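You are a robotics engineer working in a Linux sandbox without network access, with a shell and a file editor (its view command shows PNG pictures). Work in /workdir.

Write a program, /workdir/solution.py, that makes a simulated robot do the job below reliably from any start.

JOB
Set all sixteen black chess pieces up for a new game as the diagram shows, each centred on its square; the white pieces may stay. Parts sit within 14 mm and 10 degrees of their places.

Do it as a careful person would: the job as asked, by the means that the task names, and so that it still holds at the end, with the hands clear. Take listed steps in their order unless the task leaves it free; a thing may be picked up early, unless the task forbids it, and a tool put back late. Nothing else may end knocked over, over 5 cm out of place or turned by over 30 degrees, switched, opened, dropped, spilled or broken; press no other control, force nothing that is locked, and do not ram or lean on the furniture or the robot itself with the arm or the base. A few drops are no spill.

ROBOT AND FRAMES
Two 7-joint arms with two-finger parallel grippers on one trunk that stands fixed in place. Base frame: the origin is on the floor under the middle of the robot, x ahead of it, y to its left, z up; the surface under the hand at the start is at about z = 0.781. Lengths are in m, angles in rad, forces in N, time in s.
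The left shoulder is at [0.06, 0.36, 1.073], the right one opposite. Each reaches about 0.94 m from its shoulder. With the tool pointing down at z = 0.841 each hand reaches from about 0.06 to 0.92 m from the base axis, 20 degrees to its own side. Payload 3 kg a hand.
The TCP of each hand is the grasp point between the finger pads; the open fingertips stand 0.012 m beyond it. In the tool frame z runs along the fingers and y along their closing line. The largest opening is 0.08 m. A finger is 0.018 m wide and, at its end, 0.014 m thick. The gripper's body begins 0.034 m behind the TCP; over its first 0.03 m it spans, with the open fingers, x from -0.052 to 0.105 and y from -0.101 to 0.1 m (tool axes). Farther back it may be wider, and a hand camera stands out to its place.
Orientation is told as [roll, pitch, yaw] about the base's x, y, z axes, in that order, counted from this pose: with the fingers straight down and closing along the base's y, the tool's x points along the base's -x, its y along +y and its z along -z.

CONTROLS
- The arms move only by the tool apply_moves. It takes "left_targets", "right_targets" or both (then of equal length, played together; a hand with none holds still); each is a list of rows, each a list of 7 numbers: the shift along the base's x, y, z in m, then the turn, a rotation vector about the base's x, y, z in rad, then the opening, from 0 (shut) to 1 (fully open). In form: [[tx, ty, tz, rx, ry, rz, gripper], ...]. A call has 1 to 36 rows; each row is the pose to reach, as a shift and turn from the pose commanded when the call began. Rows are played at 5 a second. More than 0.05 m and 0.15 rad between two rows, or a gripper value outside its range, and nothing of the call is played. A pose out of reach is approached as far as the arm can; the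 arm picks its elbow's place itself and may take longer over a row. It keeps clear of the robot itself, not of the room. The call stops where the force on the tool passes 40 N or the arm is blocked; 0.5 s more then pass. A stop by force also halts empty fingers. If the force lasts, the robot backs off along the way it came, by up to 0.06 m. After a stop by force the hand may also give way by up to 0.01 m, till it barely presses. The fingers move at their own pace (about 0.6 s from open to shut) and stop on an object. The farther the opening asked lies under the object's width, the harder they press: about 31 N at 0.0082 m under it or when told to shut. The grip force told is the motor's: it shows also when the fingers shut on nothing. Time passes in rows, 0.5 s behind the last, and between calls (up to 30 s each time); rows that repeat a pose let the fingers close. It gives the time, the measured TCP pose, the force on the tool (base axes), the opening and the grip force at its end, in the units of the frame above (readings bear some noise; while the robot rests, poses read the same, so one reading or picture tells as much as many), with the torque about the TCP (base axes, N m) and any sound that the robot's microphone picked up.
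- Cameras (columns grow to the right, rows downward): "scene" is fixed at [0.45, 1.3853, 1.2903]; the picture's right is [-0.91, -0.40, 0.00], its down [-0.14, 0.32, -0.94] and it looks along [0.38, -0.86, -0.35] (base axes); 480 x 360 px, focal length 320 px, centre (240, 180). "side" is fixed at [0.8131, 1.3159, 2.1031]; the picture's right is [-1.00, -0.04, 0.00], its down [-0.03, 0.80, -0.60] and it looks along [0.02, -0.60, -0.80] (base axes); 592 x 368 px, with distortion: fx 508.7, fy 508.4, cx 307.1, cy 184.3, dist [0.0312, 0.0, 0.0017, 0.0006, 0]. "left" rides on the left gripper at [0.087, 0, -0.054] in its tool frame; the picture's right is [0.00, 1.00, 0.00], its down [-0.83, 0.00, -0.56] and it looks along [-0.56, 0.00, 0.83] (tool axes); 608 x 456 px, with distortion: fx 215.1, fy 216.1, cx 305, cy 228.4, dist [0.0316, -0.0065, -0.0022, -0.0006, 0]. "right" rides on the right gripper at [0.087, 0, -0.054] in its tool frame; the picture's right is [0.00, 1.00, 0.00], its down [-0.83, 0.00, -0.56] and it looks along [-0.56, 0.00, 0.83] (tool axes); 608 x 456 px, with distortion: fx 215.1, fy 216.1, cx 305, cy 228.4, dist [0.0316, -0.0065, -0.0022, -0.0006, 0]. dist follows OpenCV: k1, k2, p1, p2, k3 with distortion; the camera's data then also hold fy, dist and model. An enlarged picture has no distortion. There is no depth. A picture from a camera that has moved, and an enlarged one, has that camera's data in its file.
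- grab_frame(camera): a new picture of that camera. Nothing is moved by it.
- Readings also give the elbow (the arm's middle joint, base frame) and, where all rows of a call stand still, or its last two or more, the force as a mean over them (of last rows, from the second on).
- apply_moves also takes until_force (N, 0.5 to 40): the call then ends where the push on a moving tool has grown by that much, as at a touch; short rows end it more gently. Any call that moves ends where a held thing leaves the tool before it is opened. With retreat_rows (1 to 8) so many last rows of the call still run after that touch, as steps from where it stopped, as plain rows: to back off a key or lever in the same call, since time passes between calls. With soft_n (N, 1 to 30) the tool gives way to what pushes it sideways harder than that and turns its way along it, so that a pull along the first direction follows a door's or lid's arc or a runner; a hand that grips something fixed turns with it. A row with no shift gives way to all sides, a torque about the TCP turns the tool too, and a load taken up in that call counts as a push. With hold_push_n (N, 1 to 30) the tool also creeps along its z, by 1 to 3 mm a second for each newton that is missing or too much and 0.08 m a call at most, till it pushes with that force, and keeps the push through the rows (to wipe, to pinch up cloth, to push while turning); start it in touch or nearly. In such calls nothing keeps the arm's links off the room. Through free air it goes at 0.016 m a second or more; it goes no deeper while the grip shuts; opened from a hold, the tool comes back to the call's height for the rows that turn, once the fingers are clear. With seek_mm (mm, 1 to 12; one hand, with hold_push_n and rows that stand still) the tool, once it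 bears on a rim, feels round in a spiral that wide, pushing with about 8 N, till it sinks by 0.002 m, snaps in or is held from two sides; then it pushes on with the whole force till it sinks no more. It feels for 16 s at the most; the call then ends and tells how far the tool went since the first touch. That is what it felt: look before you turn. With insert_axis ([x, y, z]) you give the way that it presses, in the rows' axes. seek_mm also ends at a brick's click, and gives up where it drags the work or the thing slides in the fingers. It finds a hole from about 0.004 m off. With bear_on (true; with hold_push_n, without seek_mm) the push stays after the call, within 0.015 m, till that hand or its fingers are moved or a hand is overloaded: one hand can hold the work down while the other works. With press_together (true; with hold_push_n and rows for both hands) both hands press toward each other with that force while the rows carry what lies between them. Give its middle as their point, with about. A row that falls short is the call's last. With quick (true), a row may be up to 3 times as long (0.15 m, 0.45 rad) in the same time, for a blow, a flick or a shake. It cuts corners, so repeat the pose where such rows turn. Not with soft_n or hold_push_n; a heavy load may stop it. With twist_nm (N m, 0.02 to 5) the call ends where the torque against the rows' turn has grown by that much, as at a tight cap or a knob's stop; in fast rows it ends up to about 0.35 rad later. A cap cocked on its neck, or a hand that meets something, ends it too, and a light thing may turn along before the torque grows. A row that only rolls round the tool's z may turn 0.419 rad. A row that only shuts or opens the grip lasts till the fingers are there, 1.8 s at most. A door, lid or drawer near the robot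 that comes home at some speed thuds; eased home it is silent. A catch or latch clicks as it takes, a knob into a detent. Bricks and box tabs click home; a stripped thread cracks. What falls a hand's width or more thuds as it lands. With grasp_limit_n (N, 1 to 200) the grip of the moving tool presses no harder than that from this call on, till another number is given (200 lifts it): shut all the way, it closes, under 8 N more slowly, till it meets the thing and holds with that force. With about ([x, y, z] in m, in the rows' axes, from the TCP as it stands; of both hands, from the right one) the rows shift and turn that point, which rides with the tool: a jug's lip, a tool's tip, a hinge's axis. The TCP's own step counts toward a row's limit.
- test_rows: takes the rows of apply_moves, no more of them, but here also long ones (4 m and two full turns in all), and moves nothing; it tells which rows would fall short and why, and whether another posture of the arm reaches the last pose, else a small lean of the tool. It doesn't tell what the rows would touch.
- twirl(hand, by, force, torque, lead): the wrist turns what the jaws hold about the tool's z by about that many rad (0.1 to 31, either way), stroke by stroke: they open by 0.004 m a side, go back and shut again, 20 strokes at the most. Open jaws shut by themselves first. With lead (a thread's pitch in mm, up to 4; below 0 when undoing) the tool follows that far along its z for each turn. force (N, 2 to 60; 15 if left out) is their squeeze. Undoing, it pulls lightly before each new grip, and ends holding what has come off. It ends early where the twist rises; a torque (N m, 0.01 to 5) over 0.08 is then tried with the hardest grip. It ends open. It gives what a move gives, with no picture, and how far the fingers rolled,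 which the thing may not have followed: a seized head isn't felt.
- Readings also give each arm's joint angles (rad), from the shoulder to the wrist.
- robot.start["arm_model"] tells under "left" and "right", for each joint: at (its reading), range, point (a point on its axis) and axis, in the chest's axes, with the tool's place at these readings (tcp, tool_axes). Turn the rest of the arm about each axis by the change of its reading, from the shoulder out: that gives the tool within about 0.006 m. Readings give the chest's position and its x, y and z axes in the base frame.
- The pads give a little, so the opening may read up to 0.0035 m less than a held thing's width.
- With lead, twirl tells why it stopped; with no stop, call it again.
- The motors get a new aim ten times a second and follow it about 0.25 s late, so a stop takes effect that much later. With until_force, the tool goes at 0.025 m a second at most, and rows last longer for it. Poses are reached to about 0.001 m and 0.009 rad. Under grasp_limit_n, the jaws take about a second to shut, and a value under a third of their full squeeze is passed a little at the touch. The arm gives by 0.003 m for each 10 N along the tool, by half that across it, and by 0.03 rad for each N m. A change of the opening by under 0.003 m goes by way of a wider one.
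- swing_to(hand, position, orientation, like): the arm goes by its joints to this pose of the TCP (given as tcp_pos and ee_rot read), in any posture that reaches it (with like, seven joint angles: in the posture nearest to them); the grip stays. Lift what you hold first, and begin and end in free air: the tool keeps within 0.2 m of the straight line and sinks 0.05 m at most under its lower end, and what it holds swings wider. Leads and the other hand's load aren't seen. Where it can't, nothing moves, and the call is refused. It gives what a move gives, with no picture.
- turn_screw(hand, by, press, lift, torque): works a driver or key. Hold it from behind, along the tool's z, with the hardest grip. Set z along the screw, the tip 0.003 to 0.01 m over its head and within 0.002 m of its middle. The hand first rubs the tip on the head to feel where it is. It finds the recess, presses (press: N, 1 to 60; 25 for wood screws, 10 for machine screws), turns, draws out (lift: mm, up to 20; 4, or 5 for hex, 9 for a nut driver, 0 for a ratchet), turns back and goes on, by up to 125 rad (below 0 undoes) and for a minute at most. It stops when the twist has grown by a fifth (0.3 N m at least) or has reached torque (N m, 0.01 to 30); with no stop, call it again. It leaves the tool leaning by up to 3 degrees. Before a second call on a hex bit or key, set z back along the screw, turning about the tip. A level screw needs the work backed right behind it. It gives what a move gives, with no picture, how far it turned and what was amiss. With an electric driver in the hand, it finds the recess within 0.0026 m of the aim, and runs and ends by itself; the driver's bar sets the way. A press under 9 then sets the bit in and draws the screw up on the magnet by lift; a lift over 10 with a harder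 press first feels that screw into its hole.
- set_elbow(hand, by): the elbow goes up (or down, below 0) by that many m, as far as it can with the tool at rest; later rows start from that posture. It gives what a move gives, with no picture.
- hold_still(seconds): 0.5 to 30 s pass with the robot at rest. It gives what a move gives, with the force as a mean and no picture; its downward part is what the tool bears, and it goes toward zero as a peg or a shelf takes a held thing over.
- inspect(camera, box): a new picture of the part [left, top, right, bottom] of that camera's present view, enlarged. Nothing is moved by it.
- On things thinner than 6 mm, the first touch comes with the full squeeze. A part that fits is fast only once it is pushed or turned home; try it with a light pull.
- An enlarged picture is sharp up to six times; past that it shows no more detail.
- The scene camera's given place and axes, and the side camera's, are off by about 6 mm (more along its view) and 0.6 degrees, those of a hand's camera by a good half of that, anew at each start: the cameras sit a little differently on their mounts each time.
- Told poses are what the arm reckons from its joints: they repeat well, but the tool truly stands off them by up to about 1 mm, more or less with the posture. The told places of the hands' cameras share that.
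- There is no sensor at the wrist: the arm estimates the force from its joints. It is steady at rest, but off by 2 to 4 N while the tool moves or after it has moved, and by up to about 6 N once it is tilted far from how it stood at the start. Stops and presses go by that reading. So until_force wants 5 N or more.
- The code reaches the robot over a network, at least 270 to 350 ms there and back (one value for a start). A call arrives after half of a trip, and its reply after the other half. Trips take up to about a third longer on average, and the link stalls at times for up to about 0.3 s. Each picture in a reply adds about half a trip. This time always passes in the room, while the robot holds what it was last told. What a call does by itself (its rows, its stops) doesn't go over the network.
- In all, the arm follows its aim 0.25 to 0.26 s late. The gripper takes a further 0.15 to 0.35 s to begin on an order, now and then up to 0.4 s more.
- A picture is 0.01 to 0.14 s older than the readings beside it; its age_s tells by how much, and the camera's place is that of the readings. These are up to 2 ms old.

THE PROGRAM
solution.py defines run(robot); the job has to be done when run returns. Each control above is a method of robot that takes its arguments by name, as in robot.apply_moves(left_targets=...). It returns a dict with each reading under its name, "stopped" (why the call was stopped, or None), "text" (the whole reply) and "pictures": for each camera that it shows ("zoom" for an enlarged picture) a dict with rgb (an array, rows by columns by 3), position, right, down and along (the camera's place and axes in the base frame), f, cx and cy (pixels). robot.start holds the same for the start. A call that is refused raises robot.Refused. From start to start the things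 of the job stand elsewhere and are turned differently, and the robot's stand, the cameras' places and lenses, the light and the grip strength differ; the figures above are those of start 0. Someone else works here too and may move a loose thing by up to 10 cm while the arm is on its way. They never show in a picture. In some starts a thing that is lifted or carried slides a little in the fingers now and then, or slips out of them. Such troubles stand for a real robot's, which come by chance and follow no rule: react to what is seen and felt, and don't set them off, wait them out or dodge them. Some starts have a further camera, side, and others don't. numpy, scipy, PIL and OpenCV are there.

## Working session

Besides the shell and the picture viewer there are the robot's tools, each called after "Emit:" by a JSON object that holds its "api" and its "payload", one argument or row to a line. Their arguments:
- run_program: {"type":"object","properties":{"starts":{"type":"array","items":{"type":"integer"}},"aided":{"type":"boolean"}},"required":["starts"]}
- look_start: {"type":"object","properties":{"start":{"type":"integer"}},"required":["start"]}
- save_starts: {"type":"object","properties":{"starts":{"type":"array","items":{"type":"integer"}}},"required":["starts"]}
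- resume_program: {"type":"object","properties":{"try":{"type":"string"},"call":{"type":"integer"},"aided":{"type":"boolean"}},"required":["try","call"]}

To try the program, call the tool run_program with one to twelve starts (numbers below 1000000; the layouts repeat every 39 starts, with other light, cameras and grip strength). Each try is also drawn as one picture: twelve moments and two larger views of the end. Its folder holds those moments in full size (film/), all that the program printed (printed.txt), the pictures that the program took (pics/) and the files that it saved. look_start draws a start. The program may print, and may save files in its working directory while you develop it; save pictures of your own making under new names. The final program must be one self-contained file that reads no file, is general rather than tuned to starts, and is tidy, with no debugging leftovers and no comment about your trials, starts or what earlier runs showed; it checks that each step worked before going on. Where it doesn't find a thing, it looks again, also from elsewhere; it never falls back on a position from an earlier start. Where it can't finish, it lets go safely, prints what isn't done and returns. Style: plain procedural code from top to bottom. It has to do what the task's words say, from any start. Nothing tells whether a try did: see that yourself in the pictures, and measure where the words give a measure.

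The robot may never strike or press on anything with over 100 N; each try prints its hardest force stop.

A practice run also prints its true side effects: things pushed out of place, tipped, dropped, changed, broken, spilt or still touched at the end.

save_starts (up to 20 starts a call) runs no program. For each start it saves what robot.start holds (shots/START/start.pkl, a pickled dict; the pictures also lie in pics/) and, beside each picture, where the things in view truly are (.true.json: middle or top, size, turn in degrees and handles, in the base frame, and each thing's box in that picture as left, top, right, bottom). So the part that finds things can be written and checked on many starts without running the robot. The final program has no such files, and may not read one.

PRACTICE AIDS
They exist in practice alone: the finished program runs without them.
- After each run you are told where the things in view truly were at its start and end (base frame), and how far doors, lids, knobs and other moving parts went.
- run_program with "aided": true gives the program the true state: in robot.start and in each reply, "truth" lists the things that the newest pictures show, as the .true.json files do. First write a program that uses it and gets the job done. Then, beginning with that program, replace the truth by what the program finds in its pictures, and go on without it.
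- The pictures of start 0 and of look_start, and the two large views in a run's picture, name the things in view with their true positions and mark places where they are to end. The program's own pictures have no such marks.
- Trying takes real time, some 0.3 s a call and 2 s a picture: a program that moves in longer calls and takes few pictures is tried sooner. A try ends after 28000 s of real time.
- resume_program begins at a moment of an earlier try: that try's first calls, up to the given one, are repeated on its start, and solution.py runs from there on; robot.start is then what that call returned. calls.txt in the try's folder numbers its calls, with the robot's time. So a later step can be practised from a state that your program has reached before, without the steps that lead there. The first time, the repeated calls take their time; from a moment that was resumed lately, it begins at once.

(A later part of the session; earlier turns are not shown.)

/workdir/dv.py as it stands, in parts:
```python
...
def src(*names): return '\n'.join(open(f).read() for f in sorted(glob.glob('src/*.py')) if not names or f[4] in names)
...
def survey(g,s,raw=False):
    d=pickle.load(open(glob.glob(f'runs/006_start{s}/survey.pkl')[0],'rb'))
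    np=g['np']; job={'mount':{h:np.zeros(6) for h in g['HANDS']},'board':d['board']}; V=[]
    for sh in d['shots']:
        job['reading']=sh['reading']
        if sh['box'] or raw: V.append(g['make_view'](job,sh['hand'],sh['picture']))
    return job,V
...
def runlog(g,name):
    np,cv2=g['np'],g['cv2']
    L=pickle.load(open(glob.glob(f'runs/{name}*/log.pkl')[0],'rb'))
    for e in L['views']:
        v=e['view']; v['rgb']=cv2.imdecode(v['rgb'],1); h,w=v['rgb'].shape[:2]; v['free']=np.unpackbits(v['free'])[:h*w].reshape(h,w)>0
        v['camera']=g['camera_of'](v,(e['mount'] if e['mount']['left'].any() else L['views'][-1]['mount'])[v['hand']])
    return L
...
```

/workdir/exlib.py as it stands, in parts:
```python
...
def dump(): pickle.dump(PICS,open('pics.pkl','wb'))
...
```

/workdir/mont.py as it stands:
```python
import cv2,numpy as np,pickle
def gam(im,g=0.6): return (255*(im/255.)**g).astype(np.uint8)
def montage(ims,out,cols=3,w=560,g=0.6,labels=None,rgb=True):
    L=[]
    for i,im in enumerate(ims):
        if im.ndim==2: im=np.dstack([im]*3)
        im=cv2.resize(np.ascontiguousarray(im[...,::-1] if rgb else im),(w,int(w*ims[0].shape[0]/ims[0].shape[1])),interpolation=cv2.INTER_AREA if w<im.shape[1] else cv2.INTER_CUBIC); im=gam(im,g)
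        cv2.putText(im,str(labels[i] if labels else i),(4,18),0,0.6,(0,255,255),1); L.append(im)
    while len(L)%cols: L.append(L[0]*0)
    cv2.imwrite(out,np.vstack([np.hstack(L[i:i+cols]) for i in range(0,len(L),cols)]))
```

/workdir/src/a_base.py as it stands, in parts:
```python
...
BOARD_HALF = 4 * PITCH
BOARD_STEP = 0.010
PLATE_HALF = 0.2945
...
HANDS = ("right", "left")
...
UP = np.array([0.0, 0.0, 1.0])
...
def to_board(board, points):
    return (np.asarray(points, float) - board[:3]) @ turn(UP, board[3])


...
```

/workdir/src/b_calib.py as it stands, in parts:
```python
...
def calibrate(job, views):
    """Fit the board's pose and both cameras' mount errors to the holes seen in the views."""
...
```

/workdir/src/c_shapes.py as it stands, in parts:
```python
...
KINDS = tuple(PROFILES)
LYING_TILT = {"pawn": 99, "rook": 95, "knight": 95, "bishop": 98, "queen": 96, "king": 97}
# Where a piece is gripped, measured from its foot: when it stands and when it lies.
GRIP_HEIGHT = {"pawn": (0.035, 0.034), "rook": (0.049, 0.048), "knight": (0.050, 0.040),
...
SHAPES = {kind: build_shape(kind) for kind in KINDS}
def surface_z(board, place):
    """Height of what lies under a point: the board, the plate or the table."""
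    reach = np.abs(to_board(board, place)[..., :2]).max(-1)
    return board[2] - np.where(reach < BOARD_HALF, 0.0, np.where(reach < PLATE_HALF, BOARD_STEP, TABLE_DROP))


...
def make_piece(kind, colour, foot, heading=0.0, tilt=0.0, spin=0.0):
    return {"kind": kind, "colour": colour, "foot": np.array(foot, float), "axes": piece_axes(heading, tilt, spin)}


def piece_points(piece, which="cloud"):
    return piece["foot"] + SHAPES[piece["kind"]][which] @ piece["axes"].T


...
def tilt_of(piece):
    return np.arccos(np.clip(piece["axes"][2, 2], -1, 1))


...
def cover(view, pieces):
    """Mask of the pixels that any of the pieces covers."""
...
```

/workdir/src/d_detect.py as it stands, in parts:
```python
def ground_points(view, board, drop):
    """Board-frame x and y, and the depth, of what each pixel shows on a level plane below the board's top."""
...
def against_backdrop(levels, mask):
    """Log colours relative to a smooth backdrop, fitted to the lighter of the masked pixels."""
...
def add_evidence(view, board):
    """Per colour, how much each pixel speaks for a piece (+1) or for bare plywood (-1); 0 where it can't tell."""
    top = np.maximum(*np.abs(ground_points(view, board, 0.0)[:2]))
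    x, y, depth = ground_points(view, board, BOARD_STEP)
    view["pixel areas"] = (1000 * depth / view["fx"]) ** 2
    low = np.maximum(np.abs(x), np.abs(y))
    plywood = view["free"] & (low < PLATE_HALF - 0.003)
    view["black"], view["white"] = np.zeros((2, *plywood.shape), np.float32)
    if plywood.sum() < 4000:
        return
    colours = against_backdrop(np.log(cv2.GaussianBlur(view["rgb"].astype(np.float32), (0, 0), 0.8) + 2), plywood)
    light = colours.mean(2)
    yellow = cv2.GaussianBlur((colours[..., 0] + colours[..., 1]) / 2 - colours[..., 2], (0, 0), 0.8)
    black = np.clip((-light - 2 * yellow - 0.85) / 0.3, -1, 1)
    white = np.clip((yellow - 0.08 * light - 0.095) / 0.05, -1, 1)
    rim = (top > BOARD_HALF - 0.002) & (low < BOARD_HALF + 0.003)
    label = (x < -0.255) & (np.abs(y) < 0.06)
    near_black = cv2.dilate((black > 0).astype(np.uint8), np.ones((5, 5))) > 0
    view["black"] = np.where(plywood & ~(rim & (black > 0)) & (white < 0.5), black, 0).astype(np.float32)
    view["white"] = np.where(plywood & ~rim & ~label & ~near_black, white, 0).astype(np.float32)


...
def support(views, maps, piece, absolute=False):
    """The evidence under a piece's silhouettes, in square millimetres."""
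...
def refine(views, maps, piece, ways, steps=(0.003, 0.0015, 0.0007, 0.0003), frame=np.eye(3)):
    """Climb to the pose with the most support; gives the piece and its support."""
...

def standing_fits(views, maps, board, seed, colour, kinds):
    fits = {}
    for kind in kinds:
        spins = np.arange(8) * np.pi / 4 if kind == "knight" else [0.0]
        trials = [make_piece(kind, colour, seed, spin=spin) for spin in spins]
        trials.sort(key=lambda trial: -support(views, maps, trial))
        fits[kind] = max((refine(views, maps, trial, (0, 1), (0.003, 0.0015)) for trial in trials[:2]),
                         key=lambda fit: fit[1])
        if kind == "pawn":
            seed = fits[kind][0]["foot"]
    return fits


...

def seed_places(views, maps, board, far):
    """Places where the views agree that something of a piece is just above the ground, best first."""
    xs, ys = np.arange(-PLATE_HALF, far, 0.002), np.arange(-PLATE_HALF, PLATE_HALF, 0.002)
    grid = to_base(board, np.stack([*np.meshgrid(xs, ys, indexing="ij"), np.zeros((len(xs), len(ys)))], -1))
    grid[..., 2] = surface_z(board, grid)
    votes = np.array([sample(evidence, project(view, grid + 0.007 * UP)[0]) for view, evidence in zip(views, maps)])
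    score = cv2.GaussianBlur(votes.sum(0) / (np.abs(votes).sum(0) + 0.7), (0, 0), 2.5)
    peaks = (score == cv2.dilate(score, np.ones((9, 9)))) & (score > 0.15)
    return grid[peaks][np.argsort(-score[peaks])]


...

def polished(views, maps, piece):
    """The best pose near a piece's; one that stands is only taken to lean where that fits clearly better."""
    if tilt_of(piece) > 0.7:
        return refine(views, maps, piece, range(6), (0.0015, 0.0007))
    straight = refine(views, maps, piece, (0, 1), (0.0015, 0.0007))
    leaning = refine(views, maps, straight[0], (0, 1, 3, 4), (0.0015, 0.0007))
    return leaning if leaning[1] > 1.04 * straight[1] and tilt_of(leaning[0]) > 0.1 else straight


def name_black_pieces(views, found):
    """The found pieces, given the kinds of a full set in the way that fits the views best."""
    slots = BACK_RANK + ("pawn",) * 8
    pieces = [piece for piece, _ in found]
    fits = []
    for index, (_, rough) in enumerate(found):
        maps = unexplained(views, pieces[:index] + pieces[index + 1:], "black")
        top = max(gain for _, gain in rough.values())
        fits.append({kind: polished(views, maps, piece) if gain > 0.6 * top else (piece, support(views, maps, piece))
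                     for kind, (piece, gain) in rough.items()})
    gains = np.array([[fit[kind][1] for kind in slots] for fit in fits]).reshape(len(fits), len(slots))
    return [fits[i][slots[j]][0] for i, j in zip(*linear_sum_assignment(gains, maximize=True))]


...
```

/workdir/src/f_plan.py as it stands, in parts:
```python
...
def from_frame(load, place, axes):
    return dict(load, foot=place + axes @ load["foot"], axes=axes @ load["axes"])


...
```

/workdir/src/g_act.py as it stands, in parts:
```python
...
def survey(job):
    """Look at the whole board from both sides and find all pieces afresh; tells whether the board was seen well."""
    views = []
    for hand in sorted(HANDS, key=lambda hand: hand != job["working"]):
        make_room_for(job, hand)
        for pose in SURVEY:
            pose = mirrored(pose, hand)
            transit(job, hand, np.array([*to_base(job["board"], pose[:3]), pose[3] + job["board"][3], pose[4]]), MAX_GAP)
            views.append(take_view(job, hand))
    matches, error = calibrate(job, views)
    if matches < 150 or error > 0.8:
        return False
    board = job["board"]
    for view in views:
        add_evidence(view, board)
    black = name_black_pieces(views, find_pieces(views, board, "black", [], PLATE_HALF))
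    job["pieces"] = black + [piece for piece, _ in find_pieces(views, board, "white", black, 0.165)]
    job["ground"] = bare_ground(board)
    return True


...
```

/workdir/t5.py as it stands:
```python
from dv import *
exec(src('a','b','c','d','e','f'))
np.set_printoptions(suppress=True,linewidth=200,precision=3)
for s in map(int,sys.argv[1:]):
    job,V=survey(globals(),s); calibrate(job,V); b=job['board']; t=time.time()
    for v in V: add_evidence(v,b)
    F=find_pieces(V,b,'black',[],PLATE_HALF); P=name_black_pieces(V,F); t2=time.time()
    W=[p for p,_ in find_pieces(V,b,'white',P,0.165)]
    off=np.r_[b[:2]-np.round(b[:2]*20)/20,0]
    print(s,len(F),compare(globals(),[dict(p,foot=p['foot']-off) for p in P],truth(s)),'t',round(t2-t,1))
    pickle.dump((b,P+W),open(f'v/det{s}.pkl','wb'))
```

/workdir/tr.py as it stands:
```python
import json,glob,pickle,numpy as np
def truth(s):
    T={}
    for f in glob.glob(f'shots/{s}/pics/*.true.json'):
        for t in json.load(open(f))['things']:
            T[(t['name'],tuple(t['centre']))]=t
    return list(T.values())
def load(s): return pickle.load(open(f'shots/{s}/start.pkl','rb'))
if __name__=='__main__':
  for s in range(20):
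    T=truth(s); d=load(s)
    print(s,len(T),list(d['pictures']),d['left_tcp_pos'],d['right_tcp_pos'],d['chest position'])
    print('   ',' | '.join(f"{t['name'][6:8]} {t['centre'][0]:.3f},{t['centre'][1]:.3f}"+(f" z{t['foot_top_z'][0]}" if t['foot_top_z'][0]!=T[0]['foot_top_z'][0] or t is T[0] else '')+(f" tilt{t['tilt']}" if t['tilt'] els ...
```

View /workdir/v/ly.png

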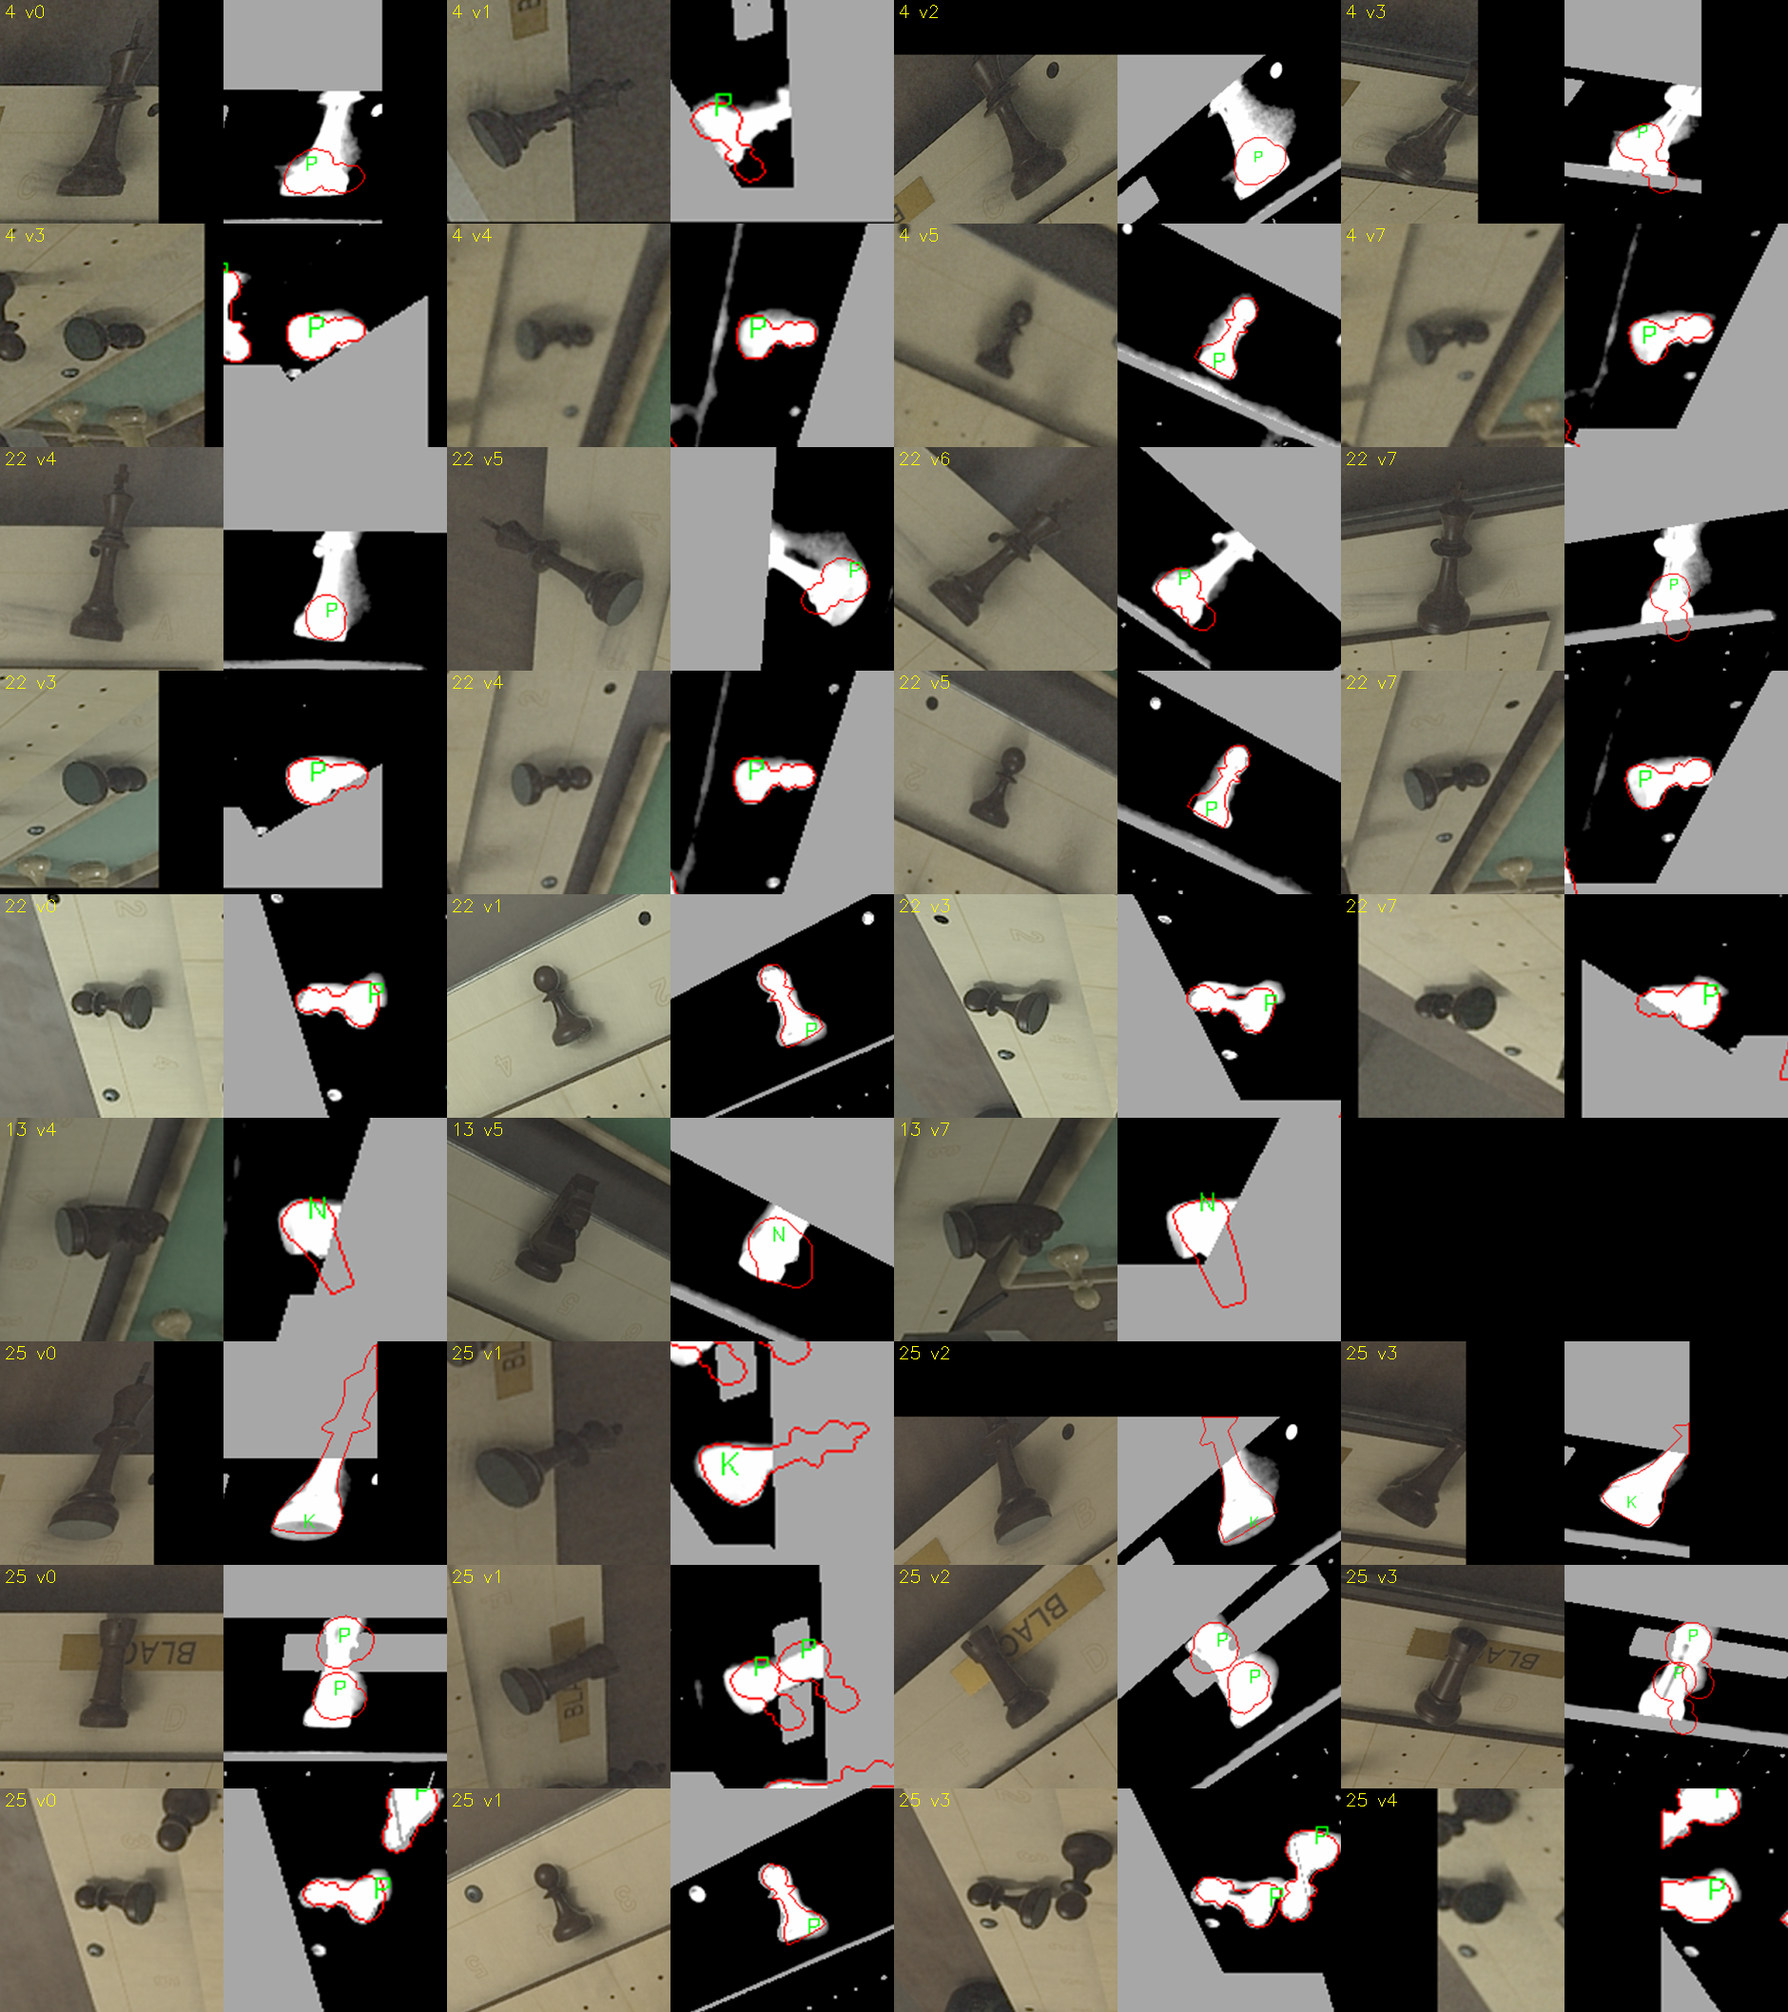

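```bash
cd /workdir; cat > t16.py <<'EOF'
from dv import *
exec(src('a','b','c','d','e','f'))
def feats(v,b,P):
    top=np.maximum(*np.abs(ground_points(v,b,0.0)[:2])); x,y,_=ground_points(v,b,BOARD_STEP); low=np.maximum(abs(x),abs(y))
    ply=v['free']&(low<PLATE_HALF-0.003)
    c=against_backdrop(np.log(cv2.GaussianBlur(v['rgb'].astype(np.float32),(0,0),0.8)+2),ply)
    rim=(top>BOARD_HALF-0.003)&(low<BOARD_HALF+0.004); label=(x<-0.255)&(abs(y)<0.06)
    cb=cover(v,[p for p in P if p['colour']=='black']); cw=cv2.dilate(cover(v,[p for p in P if p['colour']=='white']),np.ones((7,7)))
    ok=ply&~rim&~label&(cw==0)&(x<0.11)
    pos=(cv2.erode(cb,np.ones((7,7)))>0)&ok; neg=(cv2.dilate(cb,np.ones((7,7)))==0)&ok
    l=c.mean(2); neg&=cv2.morphologyEx((l<-0.3).astype(np.uint8),cv2.MORPH_OPEN,np.ones((7,7)))>0
    f=np.dstack([l,cv2.GaussianBlur(c[...,1]-c[...,2],(0,0),1.2),cv2.GaussianBlur(c[...,0]-c[...,1],(0,0),1.2)])
    return f[pos],f[neg]
D={}
for s in (8,28,35,23,22):
    job,V=survey(globals(),s); calibrate(job,V); b,P=pickle.load(open(f'v/det{s}.pkl','rb'))
    if s in (22,23): P=P+[dict(p,colour='white',kind='king') for p in P if abs(to_board(b,p['foot'])[:2]).max()>0.22]
    F=[feats(v,b,P) for v in V]; D[f'{s}r']=[np.vstack(x) for x in zip(*F[:4])]; D[f'{s}l']=[np.vstack(x) for x in zip(*F[4:])]
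L=runlog(globals(),'007_start0'); E=L['views']
for h in HANDS:
    F=[feats(e['view'],e['board'],[from_frame(e['load'],*e['view']['tool']) if e.get('index')==i else p for i,p in enumerate(e['pieces'])]) for e in E[8:56] if e['view']['hand']==h]
    D['0'+h[0]]=[np.vstack(x) for x in zip(*F)]
ims=[]
for k,(p,n) in D.items():
  row=[]
  for j,r in ((1,(-0.45,0.15)),(2,(-0.2,0.4))):
    im=np.zeros((150,300,3))
    for ch,a in ((0,p),(1,n)):
        h=np.histogram2d(a[:,j],a[:,0],(150,300),(r,(-2.2,0)))[0]; im[...,ch]=np.log1p(cv2.GaussianBlur(h,(0,0),1)*3); im[...,ch]/=im[...,ch].max()
    im[:,[int(300-300/2.2*q) for q in (0.5,1,1.5,2)],2]=0.6; im[int(-r[0]/0.004),:,2]=0.6
    row.append(im[::-1])
  ims.append((np.vstack(row)*255).astype(np.uint8))
montage(ims,'v/sc.png',6,300,labels=list(D),g=1)
pickle.dump(D,open('v/feat.pkl','wb'))
EOF
python t16.py
```

```text
(no output)
```

View /workdir/v/sc.png

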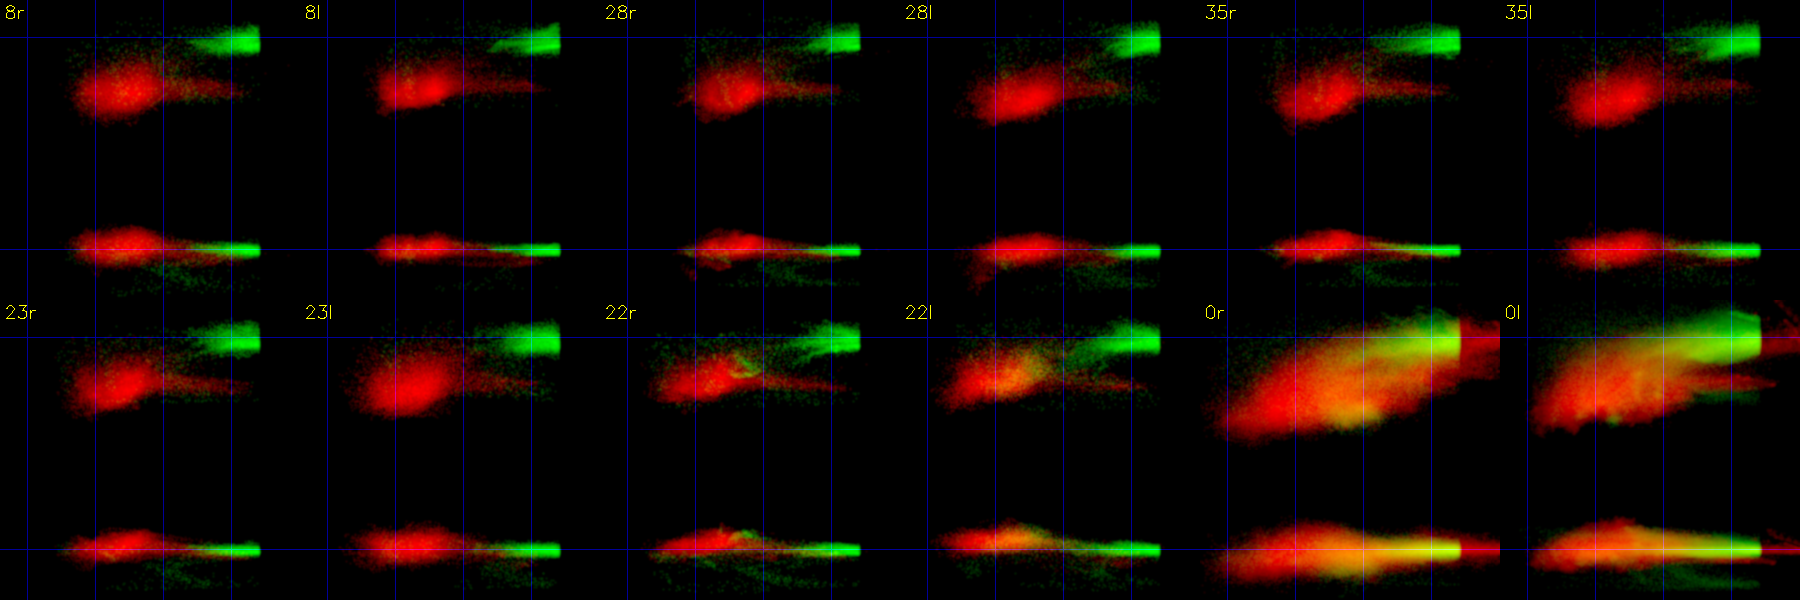

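```bash
cd /workdir; python - <<'EOF'
s=open('src/d_detect.py').read()
s=s.replace('''    yellow = cv2.GaussianBlur((colours[..., 0] + colours[..., 1]) / 2 - colours[..., 2], (0, 0), 0.8)
    black = np.clip((-light - 2 * yellow - 0.85) / 0.3, -1, 1)
''','''    yellow = cv2.GaussianBlur((colours[..., 0] + 3 * colours[..., 1]) / 4 - colours[..., 2], (0, 0), 1.0)
    black = cv2.dilate(np.clip((-light - 5 * yellow - 1.35) / 0.4, -1, 1), np.ones((3, 3)))
''')
a=s.index('def standing_fits'); b=s.index('def seed_places')
s=s[:a]+'''def standing_fits(views, maps, seed, colour):
    fits = {}
    for kind in KINDS:
        spins = np.arange(8) * np.pi / 4 if kind == "knight" else [0.0]
        trials = [make_piece(kind, colour, seed, spin=spin) for spin in spins]
        trials.sort(key=lambda trial: -support(views, maps, trial))
        fits[kind] = max((refine(views, maps, trial, (0, 1), (0.003, 0.0015)) for trial in trials[:3]),
                         key=lambda fit: fit[1])
        if kind == "pawn":
            seed = fits[kind][0]["foot"]
    return fits


def settled(board, piece):
    """A lying piece, tipped and lowered to where it comes to rest on what is under it."""
    hinge = np.cross(UP, piece["axes"][:, 2])
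    weight = piece["foot"] + 0.3 * SHAPES[piece["kind"]]["height"] * piece["axes"][:, 2]
    tips = Rotation.from_rotvec(np.radians(np.arange(-15, 15.1))[:, None] * hinge).as_matrix()
    points = weight + (piece_points(piece)[::2] - weight) @ tips.transpose(0, 2, 1)
    lifts = (surface_z(board, points) - points[..., 2]).max(1)
    best = np.argmin(lifts)
    return dict(piece, foot=weight + tips[best] @ (piece["foot"] - weight) + lifts[best] * UP,
                axes=tips[best] @ piece["axes"])


def lying_piece(board, kind, colour, place, along, heading, spin):
    """A piece on its side, with the point `along` its axis above the given place."""
    piece = make_piece(kind, colour, (0, 0, 0), heading, np.radians(97), spin)
    piece["foot"] = place - along * piece["axes"][:, 2]
    piece["foot"][2] += surface_z(board, place) - piece_points(piece, "points")[:, 2].min()
    return piece


def refine_lying(views, maps, board, piece, steps):
    for step in steps:
        piece = settled(board, refine(views, maps, piece, (0, 1, 5), (step,))[0])
    return piece, support(views, maps, piece)


def fits_at(views, maps, board, seed, colour):
    """For each kind, the pose near a place, standing or lying, that best explains the evidence, with its support."""
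    fits = standing_fits(views, maps, seed, colour)
    standing = max(gain for _, gain in fits.values())
    for kind in KINDS:
        spins = np.radians([90, -90]) if kind == "knight" else [0.0]
        spots = (0.006, 0.45 * SHAPES[kind]["height"], 0.8 * SHAPES[kind]["height"])
        trials = [lying_piece(board, kind, colour, seed, along, heading, spin)
                  for along in spots for heading in np.arange(12) * np.pi / 6 for spin in spins]
        gains = np.array([support(views, maps, trial) for trial in trials])
        for index in np.argsort(-gains)[:3]:
            if gains[index] > 0.45 * standing:
                fit = refine_lying(views, maps, board, trials[index], (0.005, 0.0025, 0.0012))
                fits[kind] = max(fits[kind], fit, key=lambda fit: fit[1])
    return fits


'''+s[b:]
s=s.replace('''def polished(views, maps, piece):''','''def polished(views, maps, board, piece):''').replace('''        return refine(views, maps, piece, range(6), (0.0015, 0.0007))
''','''        return refine_lying(views, maps, board, piece, (0.0015, 0.0007))
''').replace("def name_black_pieces(views, found)","def name_black_pieces(views, board, found)").replace("polished(views, maps, piece) if","polished(views, maps, board, piece) if")
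s=s.replace('''    return leaning if leaning[1] > 1.04 * straight[1] and tilt_of(leaning[0]) > 0.1 else straight''','''    return leaning if leaning[1] > 1.04 * straight[1] and 0.1 < tilt_of(leaning[0]) < 0.35 else straight''')
open('src/d_detect.py','w').write(s)
s=open('src/c_shapes.py').read()
s=s.replace('''LYING_TILT = {"pawn": 99, "rook": 95, "knight": 95, "bishop": 98, "queen": 96, "king": 97}
''','')
open('src/c_shapes.py','w').write(s)
EOF
sed -i 's/name_black_pieces(V,F)/name_black_pieces(V,b,F)/' t5.py; sed -i 's/name_black_pieces(views, find/name_black_pieces(views, board, find/' src/g_act.py
cat >> t5.py <<'EOF'
    print('    white',[(p['kind'][:2],*(to_board(b,p['foot'])[:2]*1000).round().astype(int).tolist(),int(np.degrees(tilt_of(p)))) for p in W],round(time.time()-t2))
EOF
(python t5.py 4 8 13 22 > /tmp/a.txt & python t5.py 23 25 28 35 > /tmp/b.txt; wait); cat /tmp/a.txt /tmp/b.txt
```

```text
4 16 n16 worst 1.9 king->king e2.2 tilt97/97 | knight->knight e4.3 tilt0/0 dyaw-8 | pawn->pawn e1.1 tilt99/100 | pawn->pawn e2.7 tilt0/0 t 14.7
    white [('kn', 83, 82, 0), ('kn', 70, -151, 0), ('pa', -27, -82, 0), ('pa', 138, -133, 0), ('pa', -76, -22, 0), ('pa', 134, -80, 0), ('pa', 137, 29, 0), ('pa', 134, 134, 0)] 5
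8 16 n16 worst 2.1 knight->knight e2.6 tilt0/0 dyaw12 | knight->knight e2.8 tilt0/0 dyaw-6 t 10.8
    white [('kn', 82, 82, 0), ('kn', 75, -120, 0), ('pa', 138, -133, 0), ('pa', -76, -22, 0), ('pa', -27, -82, 0), ('pa', 134, -80, 0), ('pa', 136, 29, 0), ('pa', 136, 135, 0)] 7
13 16 n16 worst 1.8 knight->knight e2.8 tilt92/92 dyaw74 | knight->knight e3.8 tilt0/0 dyaw-5 t 13.2
    white [('kn', 83, 82, 0), ('kn', 76, -139, 0), ('pa', 136, -133, 0), ('pa', -27, -82, 0), ('pa', -75, -23, 0), ('pa', 135, 136, 0), ('pa', 136, 29, 0), ('pa', 135, -80, 0), ('ro', 177, 82, 95)] 7
22 16 n16 worst 1.5 knight->knight e3.0 tilt0/0 dyaw-0 | king->king e1.1 tilt97/97 | pawn->pawn e2.2 tilt99/100 | pawn->pawn e1.7 tilt99/100 t 14.3
    white [('kn', 80, -120, 0), ('pa', 137, -133, 0), ('pa', -76, -22, 0), ('kn', 81, 83, 0), ('pa', -28, -82, 0), ('pa', 136, 29, 0), ('pa', 134, -80, 0), ('pa', 134, 134, 0)] 6
23 16 n16 worst 1.4 knight->knight e5.5 tilt99/109 dyaw-10 | knight->knight e2.6 tilt0/0 dyaw3 | pawn->pawn e2.3 tilt99/100 t 14.3
    white [('kn', 82, 82, 0), ('kn', 65, -132, 0), ('pa', 135, -134, 0), ('pa', -76, -23, 0), ('pa', -28, -82, 0), ('pa', 135, -80, 0), ('pa', 136, 28, 0)] 7
25 16 n16 worst 2.3 king->king e1.4 tilt108/109 | knight->knight e0.9 tilt0/0 dyaw10 | rook->rook e1.3 tilt95/95 | pawn->pawn e2.5 tilt99/100 t 14.1
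    white [('kn', 82, 82, 0), ('kn', 80, -122, 0), ('pa', 137, -133, 0), ('pa', -76, -23, 0), ('pa', -28, -82, 0), ('pa', 134, -80, 0), ('pa', 136, 29, 0), ('pa', 133, 134, 0)] 7
28 16 n16 worst 1.4 knight->knight e3.8 tilt0/0 dyaw-7 | pawn->pawn e2.1 tilt12/11 | pawn->pawn e2.7 tilt99/100 t 11.8
    white [('kn', 83, 82, 0), ('kn', 84, -151, 0), ('pa', 139, -133, 0), ('pa', -75, -22, 0), ('pa', -27, -82, 0), ('pa', 138, 29, 0)] 5
35 16 n16 worst 2.4 knight->knight e2.7 tilt0/0 dyaw5 | knight->knight e2.8 tilt0/0 dyaw-10 | rook->rook e2.7 tilt0/0 | pawn->pawn e2.3 tilt14/15 t 13.7
    white [('kn', 74, -137, 0), ('kn', 83, 82, 0), ('pa', 137, -134, 0), ('pa', -75, -24, 0), ('pa', -27, -82, 0), ('pa', 135, -80, 0), ('pa', 136, 28, 0)] 7
```

```bash
cd /workdir && ls && wc -l src/* && cat build.sh && cat src/a_base.py
```

```text
build.sh
cal0.py
cal9.npy
devtail.py
dv.py
exlib.py
knight.npy
mont.py
ortho.py
p1.py
p2.py
pics
prof.py
runs
shots
solution.py
src
start0
t1.py
t10.py
t11.py
t12.py
t13.py
t14.py
t15.py
t16.py
t2.py
t3.py
t4.py
t5.py
t6.py
t7.py
t8.py
t9.py
tr.py
v
view.py
  163 src/a_base.py
   68 src/b_calib.py
  110 src/c_shapes.py
  233 src/d_detect.py
   60 src/e_arm.py
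  324 src/f_plan.py
  193 src/g_act.py
 1151 total
#!/bin/bash
cd /workdir; cat src/*.py > solution.py; [ "$1" = final ] || cat devtail.py >> solution.py; python -c "import solution"
import functools
import itertools

import cv2
import numpy as np
from scipy.optimize import least_squares, linear_sum_assignment
from scipy.spatial import cKDTree
from scipy.spatial.transform import Rotation

PITCH = 0.054
HOLE_STEP = 0.01965
BOARD_HALF = 4 * PITCH
BOARD_STEP = 0.010
PLATE_HALF = 0.2945
PLATE_Z = 0.781
TABLE_DROP = 0.041

HANDS = ("right", "left")
SIDE = {"right": -1.0, "left": 1.0}
TOOL_DOWN = np.diag([-1.0, 1.0, -1.0])
MAX_GAP = 0.08
SHOULDER = np.array([0.06, 0.36, 1.073])
UPPER_ARM, FOREARM, FOREARM_BEND = 0.3266, 0.3928, 0.212
WRIST_OFFSET, FLANGE_LENGTH = 0.088, 0.207
UP = np.array([0.0, 0.0, 1.0])

CELL, MAP_CORNER, MAP_SIZE = 0.002, (0.15, -0.6), (520, 600)
MARGINS = (0.004, 0.007, 0.010)
CARRY_LIFT = 0.010
YAWS = np.radians(np.arange(-255, 256, 15))
LEANS = (0, 10, -10, 20, -20, 28, -28, 35, -35)
LYING_LEANS = (0, 25, 35, 42, 48)
TRANSIT_HEIGHT = 0.15
WIDE_BOX = [90, 0, 518, 321]
# Poses of the left hand (x, y, z, yaw, lean), the survey's from the board's middle; the right hand mirrors them.
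PARKED = (0.38, 0.42, 1.05, 0.0, 0.0)
SURVEY = ((-0.31, 0.10, 0.19, -0.2, 0.3), (-0.21, 0.0, 0.21, 0.6, 0.1),
          (-0.18, 0.11, 0.26, 0.0, 0.17), (-0.08, 0.24, 0.23, -1.15, 0.1))


def turn(axis, angle):
    return Rotation.from_rotvec(np.asarray(axis, float) * angle).as_matrix()


def wrapped(angle):
    return (angle + np.pi) % (2 * np.pi) - np.pi


def tool_axes(yaw, lean):
    """Tool axes for a heading; a positive lean swings the fingers out along that heading."""
    yaw, lean = np.broadcast_arrays(yaw, lean)
    cy, sy, cl, sl = np.cos(yaw), np.sin(yaw), np.cos(lean), np.sin(lean)
    return np.stack([-cl * cy, -sy, sl * cy, -cl * sy, cy, sl * sy, -sl, 0 * sl, -cl], -1).reshape(*yaw.shape, 3, 3)


def hand_boxes(gap):
    """The hand as boxes in the tool frame, each given by its low and its high corner."""
    g = 500 * gap
    boxes = [[-20, -102, -64, 20, 102, -34], [-32, -106, -125, 32, 104, -64],
             [-53, -18, -85, -26, 18, -46], [73, -14, -84, 111, 14, -49],
             [28, -6, -100, 75, 6, -70], [-46, -46, -260, 46, 46, -105],
             [-9, g, -6, 9, g + 15, 12], [-10, g + 5, -15, 10, g + 21, -6], [-11, g + 9, -34, 11, g + 27, -15],
             [-9, -g - 15, -6, 9, -g, 12], [-10, -g - 21, -15, 10, -g - 5, -6], [-11, -g - 27, -34, 11, -g - 9, -15]]
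    return np.array(boxes, float).reshape(-1, 2, 3) / 1000


def box_corners(box):
    return np.array(list(itertools.product(*box.T)))


def tool_pose(job, hand):
    reading = job["reading"]
    axes = Rotation.from_euler("xyz", reading[hand + "_ee_rot"]).as_matrix() @ TOOL_DOWN
    return np.array(reading[hand + "_tcp_pos"], float), axes


def finger_gap(job, hand):
    return job["reading"][hand + "_finger_gap"]


def camera_of(view, mount):
    """Place and axes (rows: right, down, along) of a view's camera, corrected for its mount."""
    return view["position"] + mount[:3] @ view["axes"], turn(mount[3:], -1.0) @ view["axes"]


def project(view, points, camera=None):
    """Pixels and depths of points given in the base frame."""
    place, axes = camera or view["camera"]
    local = (points - place) @ axes.T
    depth = np.maximum(local[..., 2], 1e-3)
    x, y = local[..., 0] / depth, local[..., 1] / depth
    if view["dist"] is not None:
        k1, k2, p1, p2, k3 = view["dist"]
        r2 = np.minimum(x * x + y * y, 4.0)
        scale = 1 + r2 * (k1 + r2 * (k2 + r2 * k3))
        x, y = (x * scale + 2 * p1 * x * y + p2 * (r2 + 2 * x * x),
                y * scale + 2 * p2 * x * y + p1 * (r2 + 2 * y * y))
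    return np.stack([view["fx"] * x + view["cx"], view["fy"] * y + view["cy"]], -1), depth


def make_view(job, hand, picture):
    """A hand camera's picture with its geometry and the mask of what the hand leaves free."""
    view = {"hand": hand, "rgb": np.asarray(picture["rgb"]), "position": np.array(picture["position"], float),
            "axes": np.array([picture["right"], picture["down"], picture["along"]], float),
            "fx": picture["f"], "fy": picture.get("fy", picture["f"]),
            "cx": picture["cx"], "cy": picture["cy"], "dist": picture.get("dist")}
    view["camera"] = camera_of(view, job["mount"][hand])
    view["tool"] = place, axes = tool_pose(job, hand)
    hidden = np.zeros(view["rgb"].shape[:2], np.uint8)
    boxes = hand_boxes(finger_gap(job, hand))
    for box in boxes[[0, 6, 7, 8, 9, 10, 11]]:
        grown = box + np.array([[-0.004], [0.004]])
        pixels, _ = project(view, place + box_corners(grown) @ axes.T)
        cv2.fillConvexPoly(hidden, cv2.convexHull(np.clip(pixels, -9000, 9000).astype(np.int32)), 1)
    view["free"] = hidden == 0
    return view


def sample(image, pixels, outside=0.0):
    pixels = pixels.astype(np.float32)
    return cv2.remap(image, pixels[..., 0], pixels[..., 1], cv2.INTER_LINEAR,
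                     borderMode=cv2.BORDER_CONSTANT, borderValue=outside)


def log_brightness(view):
    return np.log(view["rgb"].astype(np.float32).mean(2) + 5)


def to_base(board, local):
    """Base-frame points from points in the board's frame (origin: middle of its top)."""
    return np.asarray(local, float) @ turn(UP, board[3]).T + board[:3]


def to_board(board, points):
    return (np.asarray(points, float) - board[:3]) @ turn(UP, board[3])


def find_plate(views):
    """Coarse pose of the pale square plate under the board, and the contrast along its edges."""
    cell, reach = 0.003, 130
    xs, ys = np.arange(0.2, 1.45, cell), np.arange(-0.75, 0.75, cell)
    ground = np.stack([*np.meshgrid(xs, ys, indexing="ij"), np.full((len(xs), len(ys)), PLATE_Z)], -1)
    images = [np.where(view["free"], log_brightness(view), np.nan).astype(np.float32) for view in views]
    slopes = []
    for normal in 0.004 * np.eye(3)[:2]:
        steps = np.array([sample(image, project(view, ground + normal)[0], np.nan)
                          - sample(image, project(view, ground - normal)[0], np.nan)
                          for view, image in zip(views, images)])
        seen = np.maximum(np.isfinite(steps).sum(0), 1)
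        slopes.append((np.nansum(np.clip(steps, -0.5, 0.5), 0) / seen).astype(np.float32))
    best = (0.0, None)
    for yaw in np.radians(np.arange(-15, 15.1, 1.0)):
        axes, score = turn(UP, yaw).T, 0.0
        for k in (0, 1):
            kernel = np.zeros((2 * reach + 1, 2 * reach + 1), np.float32)
            for sign in (1, -1):
                edge = PLATE_HALF * (sign * axes[k] + np.linspace(-1, 1, 200)[:, None] * axes[1 - k])
                np.add.at(kernel, tuple(np.round(edge[:, :2] / cell).astype(int).T + reach), -sign / 800)
            score = score + cv2.filter2D(slopes[k], -1, kernel, borderType=cv2.BORDER_CONSTANT)
        i, j = np.unravel_index(np.argmax(score), score.shape)
        if score[i, j] > best[0]:
            best = (float(score[i, j]), np.array([xs[i], ys[j], PLATE_Z + BOARD_STEP, yaw]))
    return best
```

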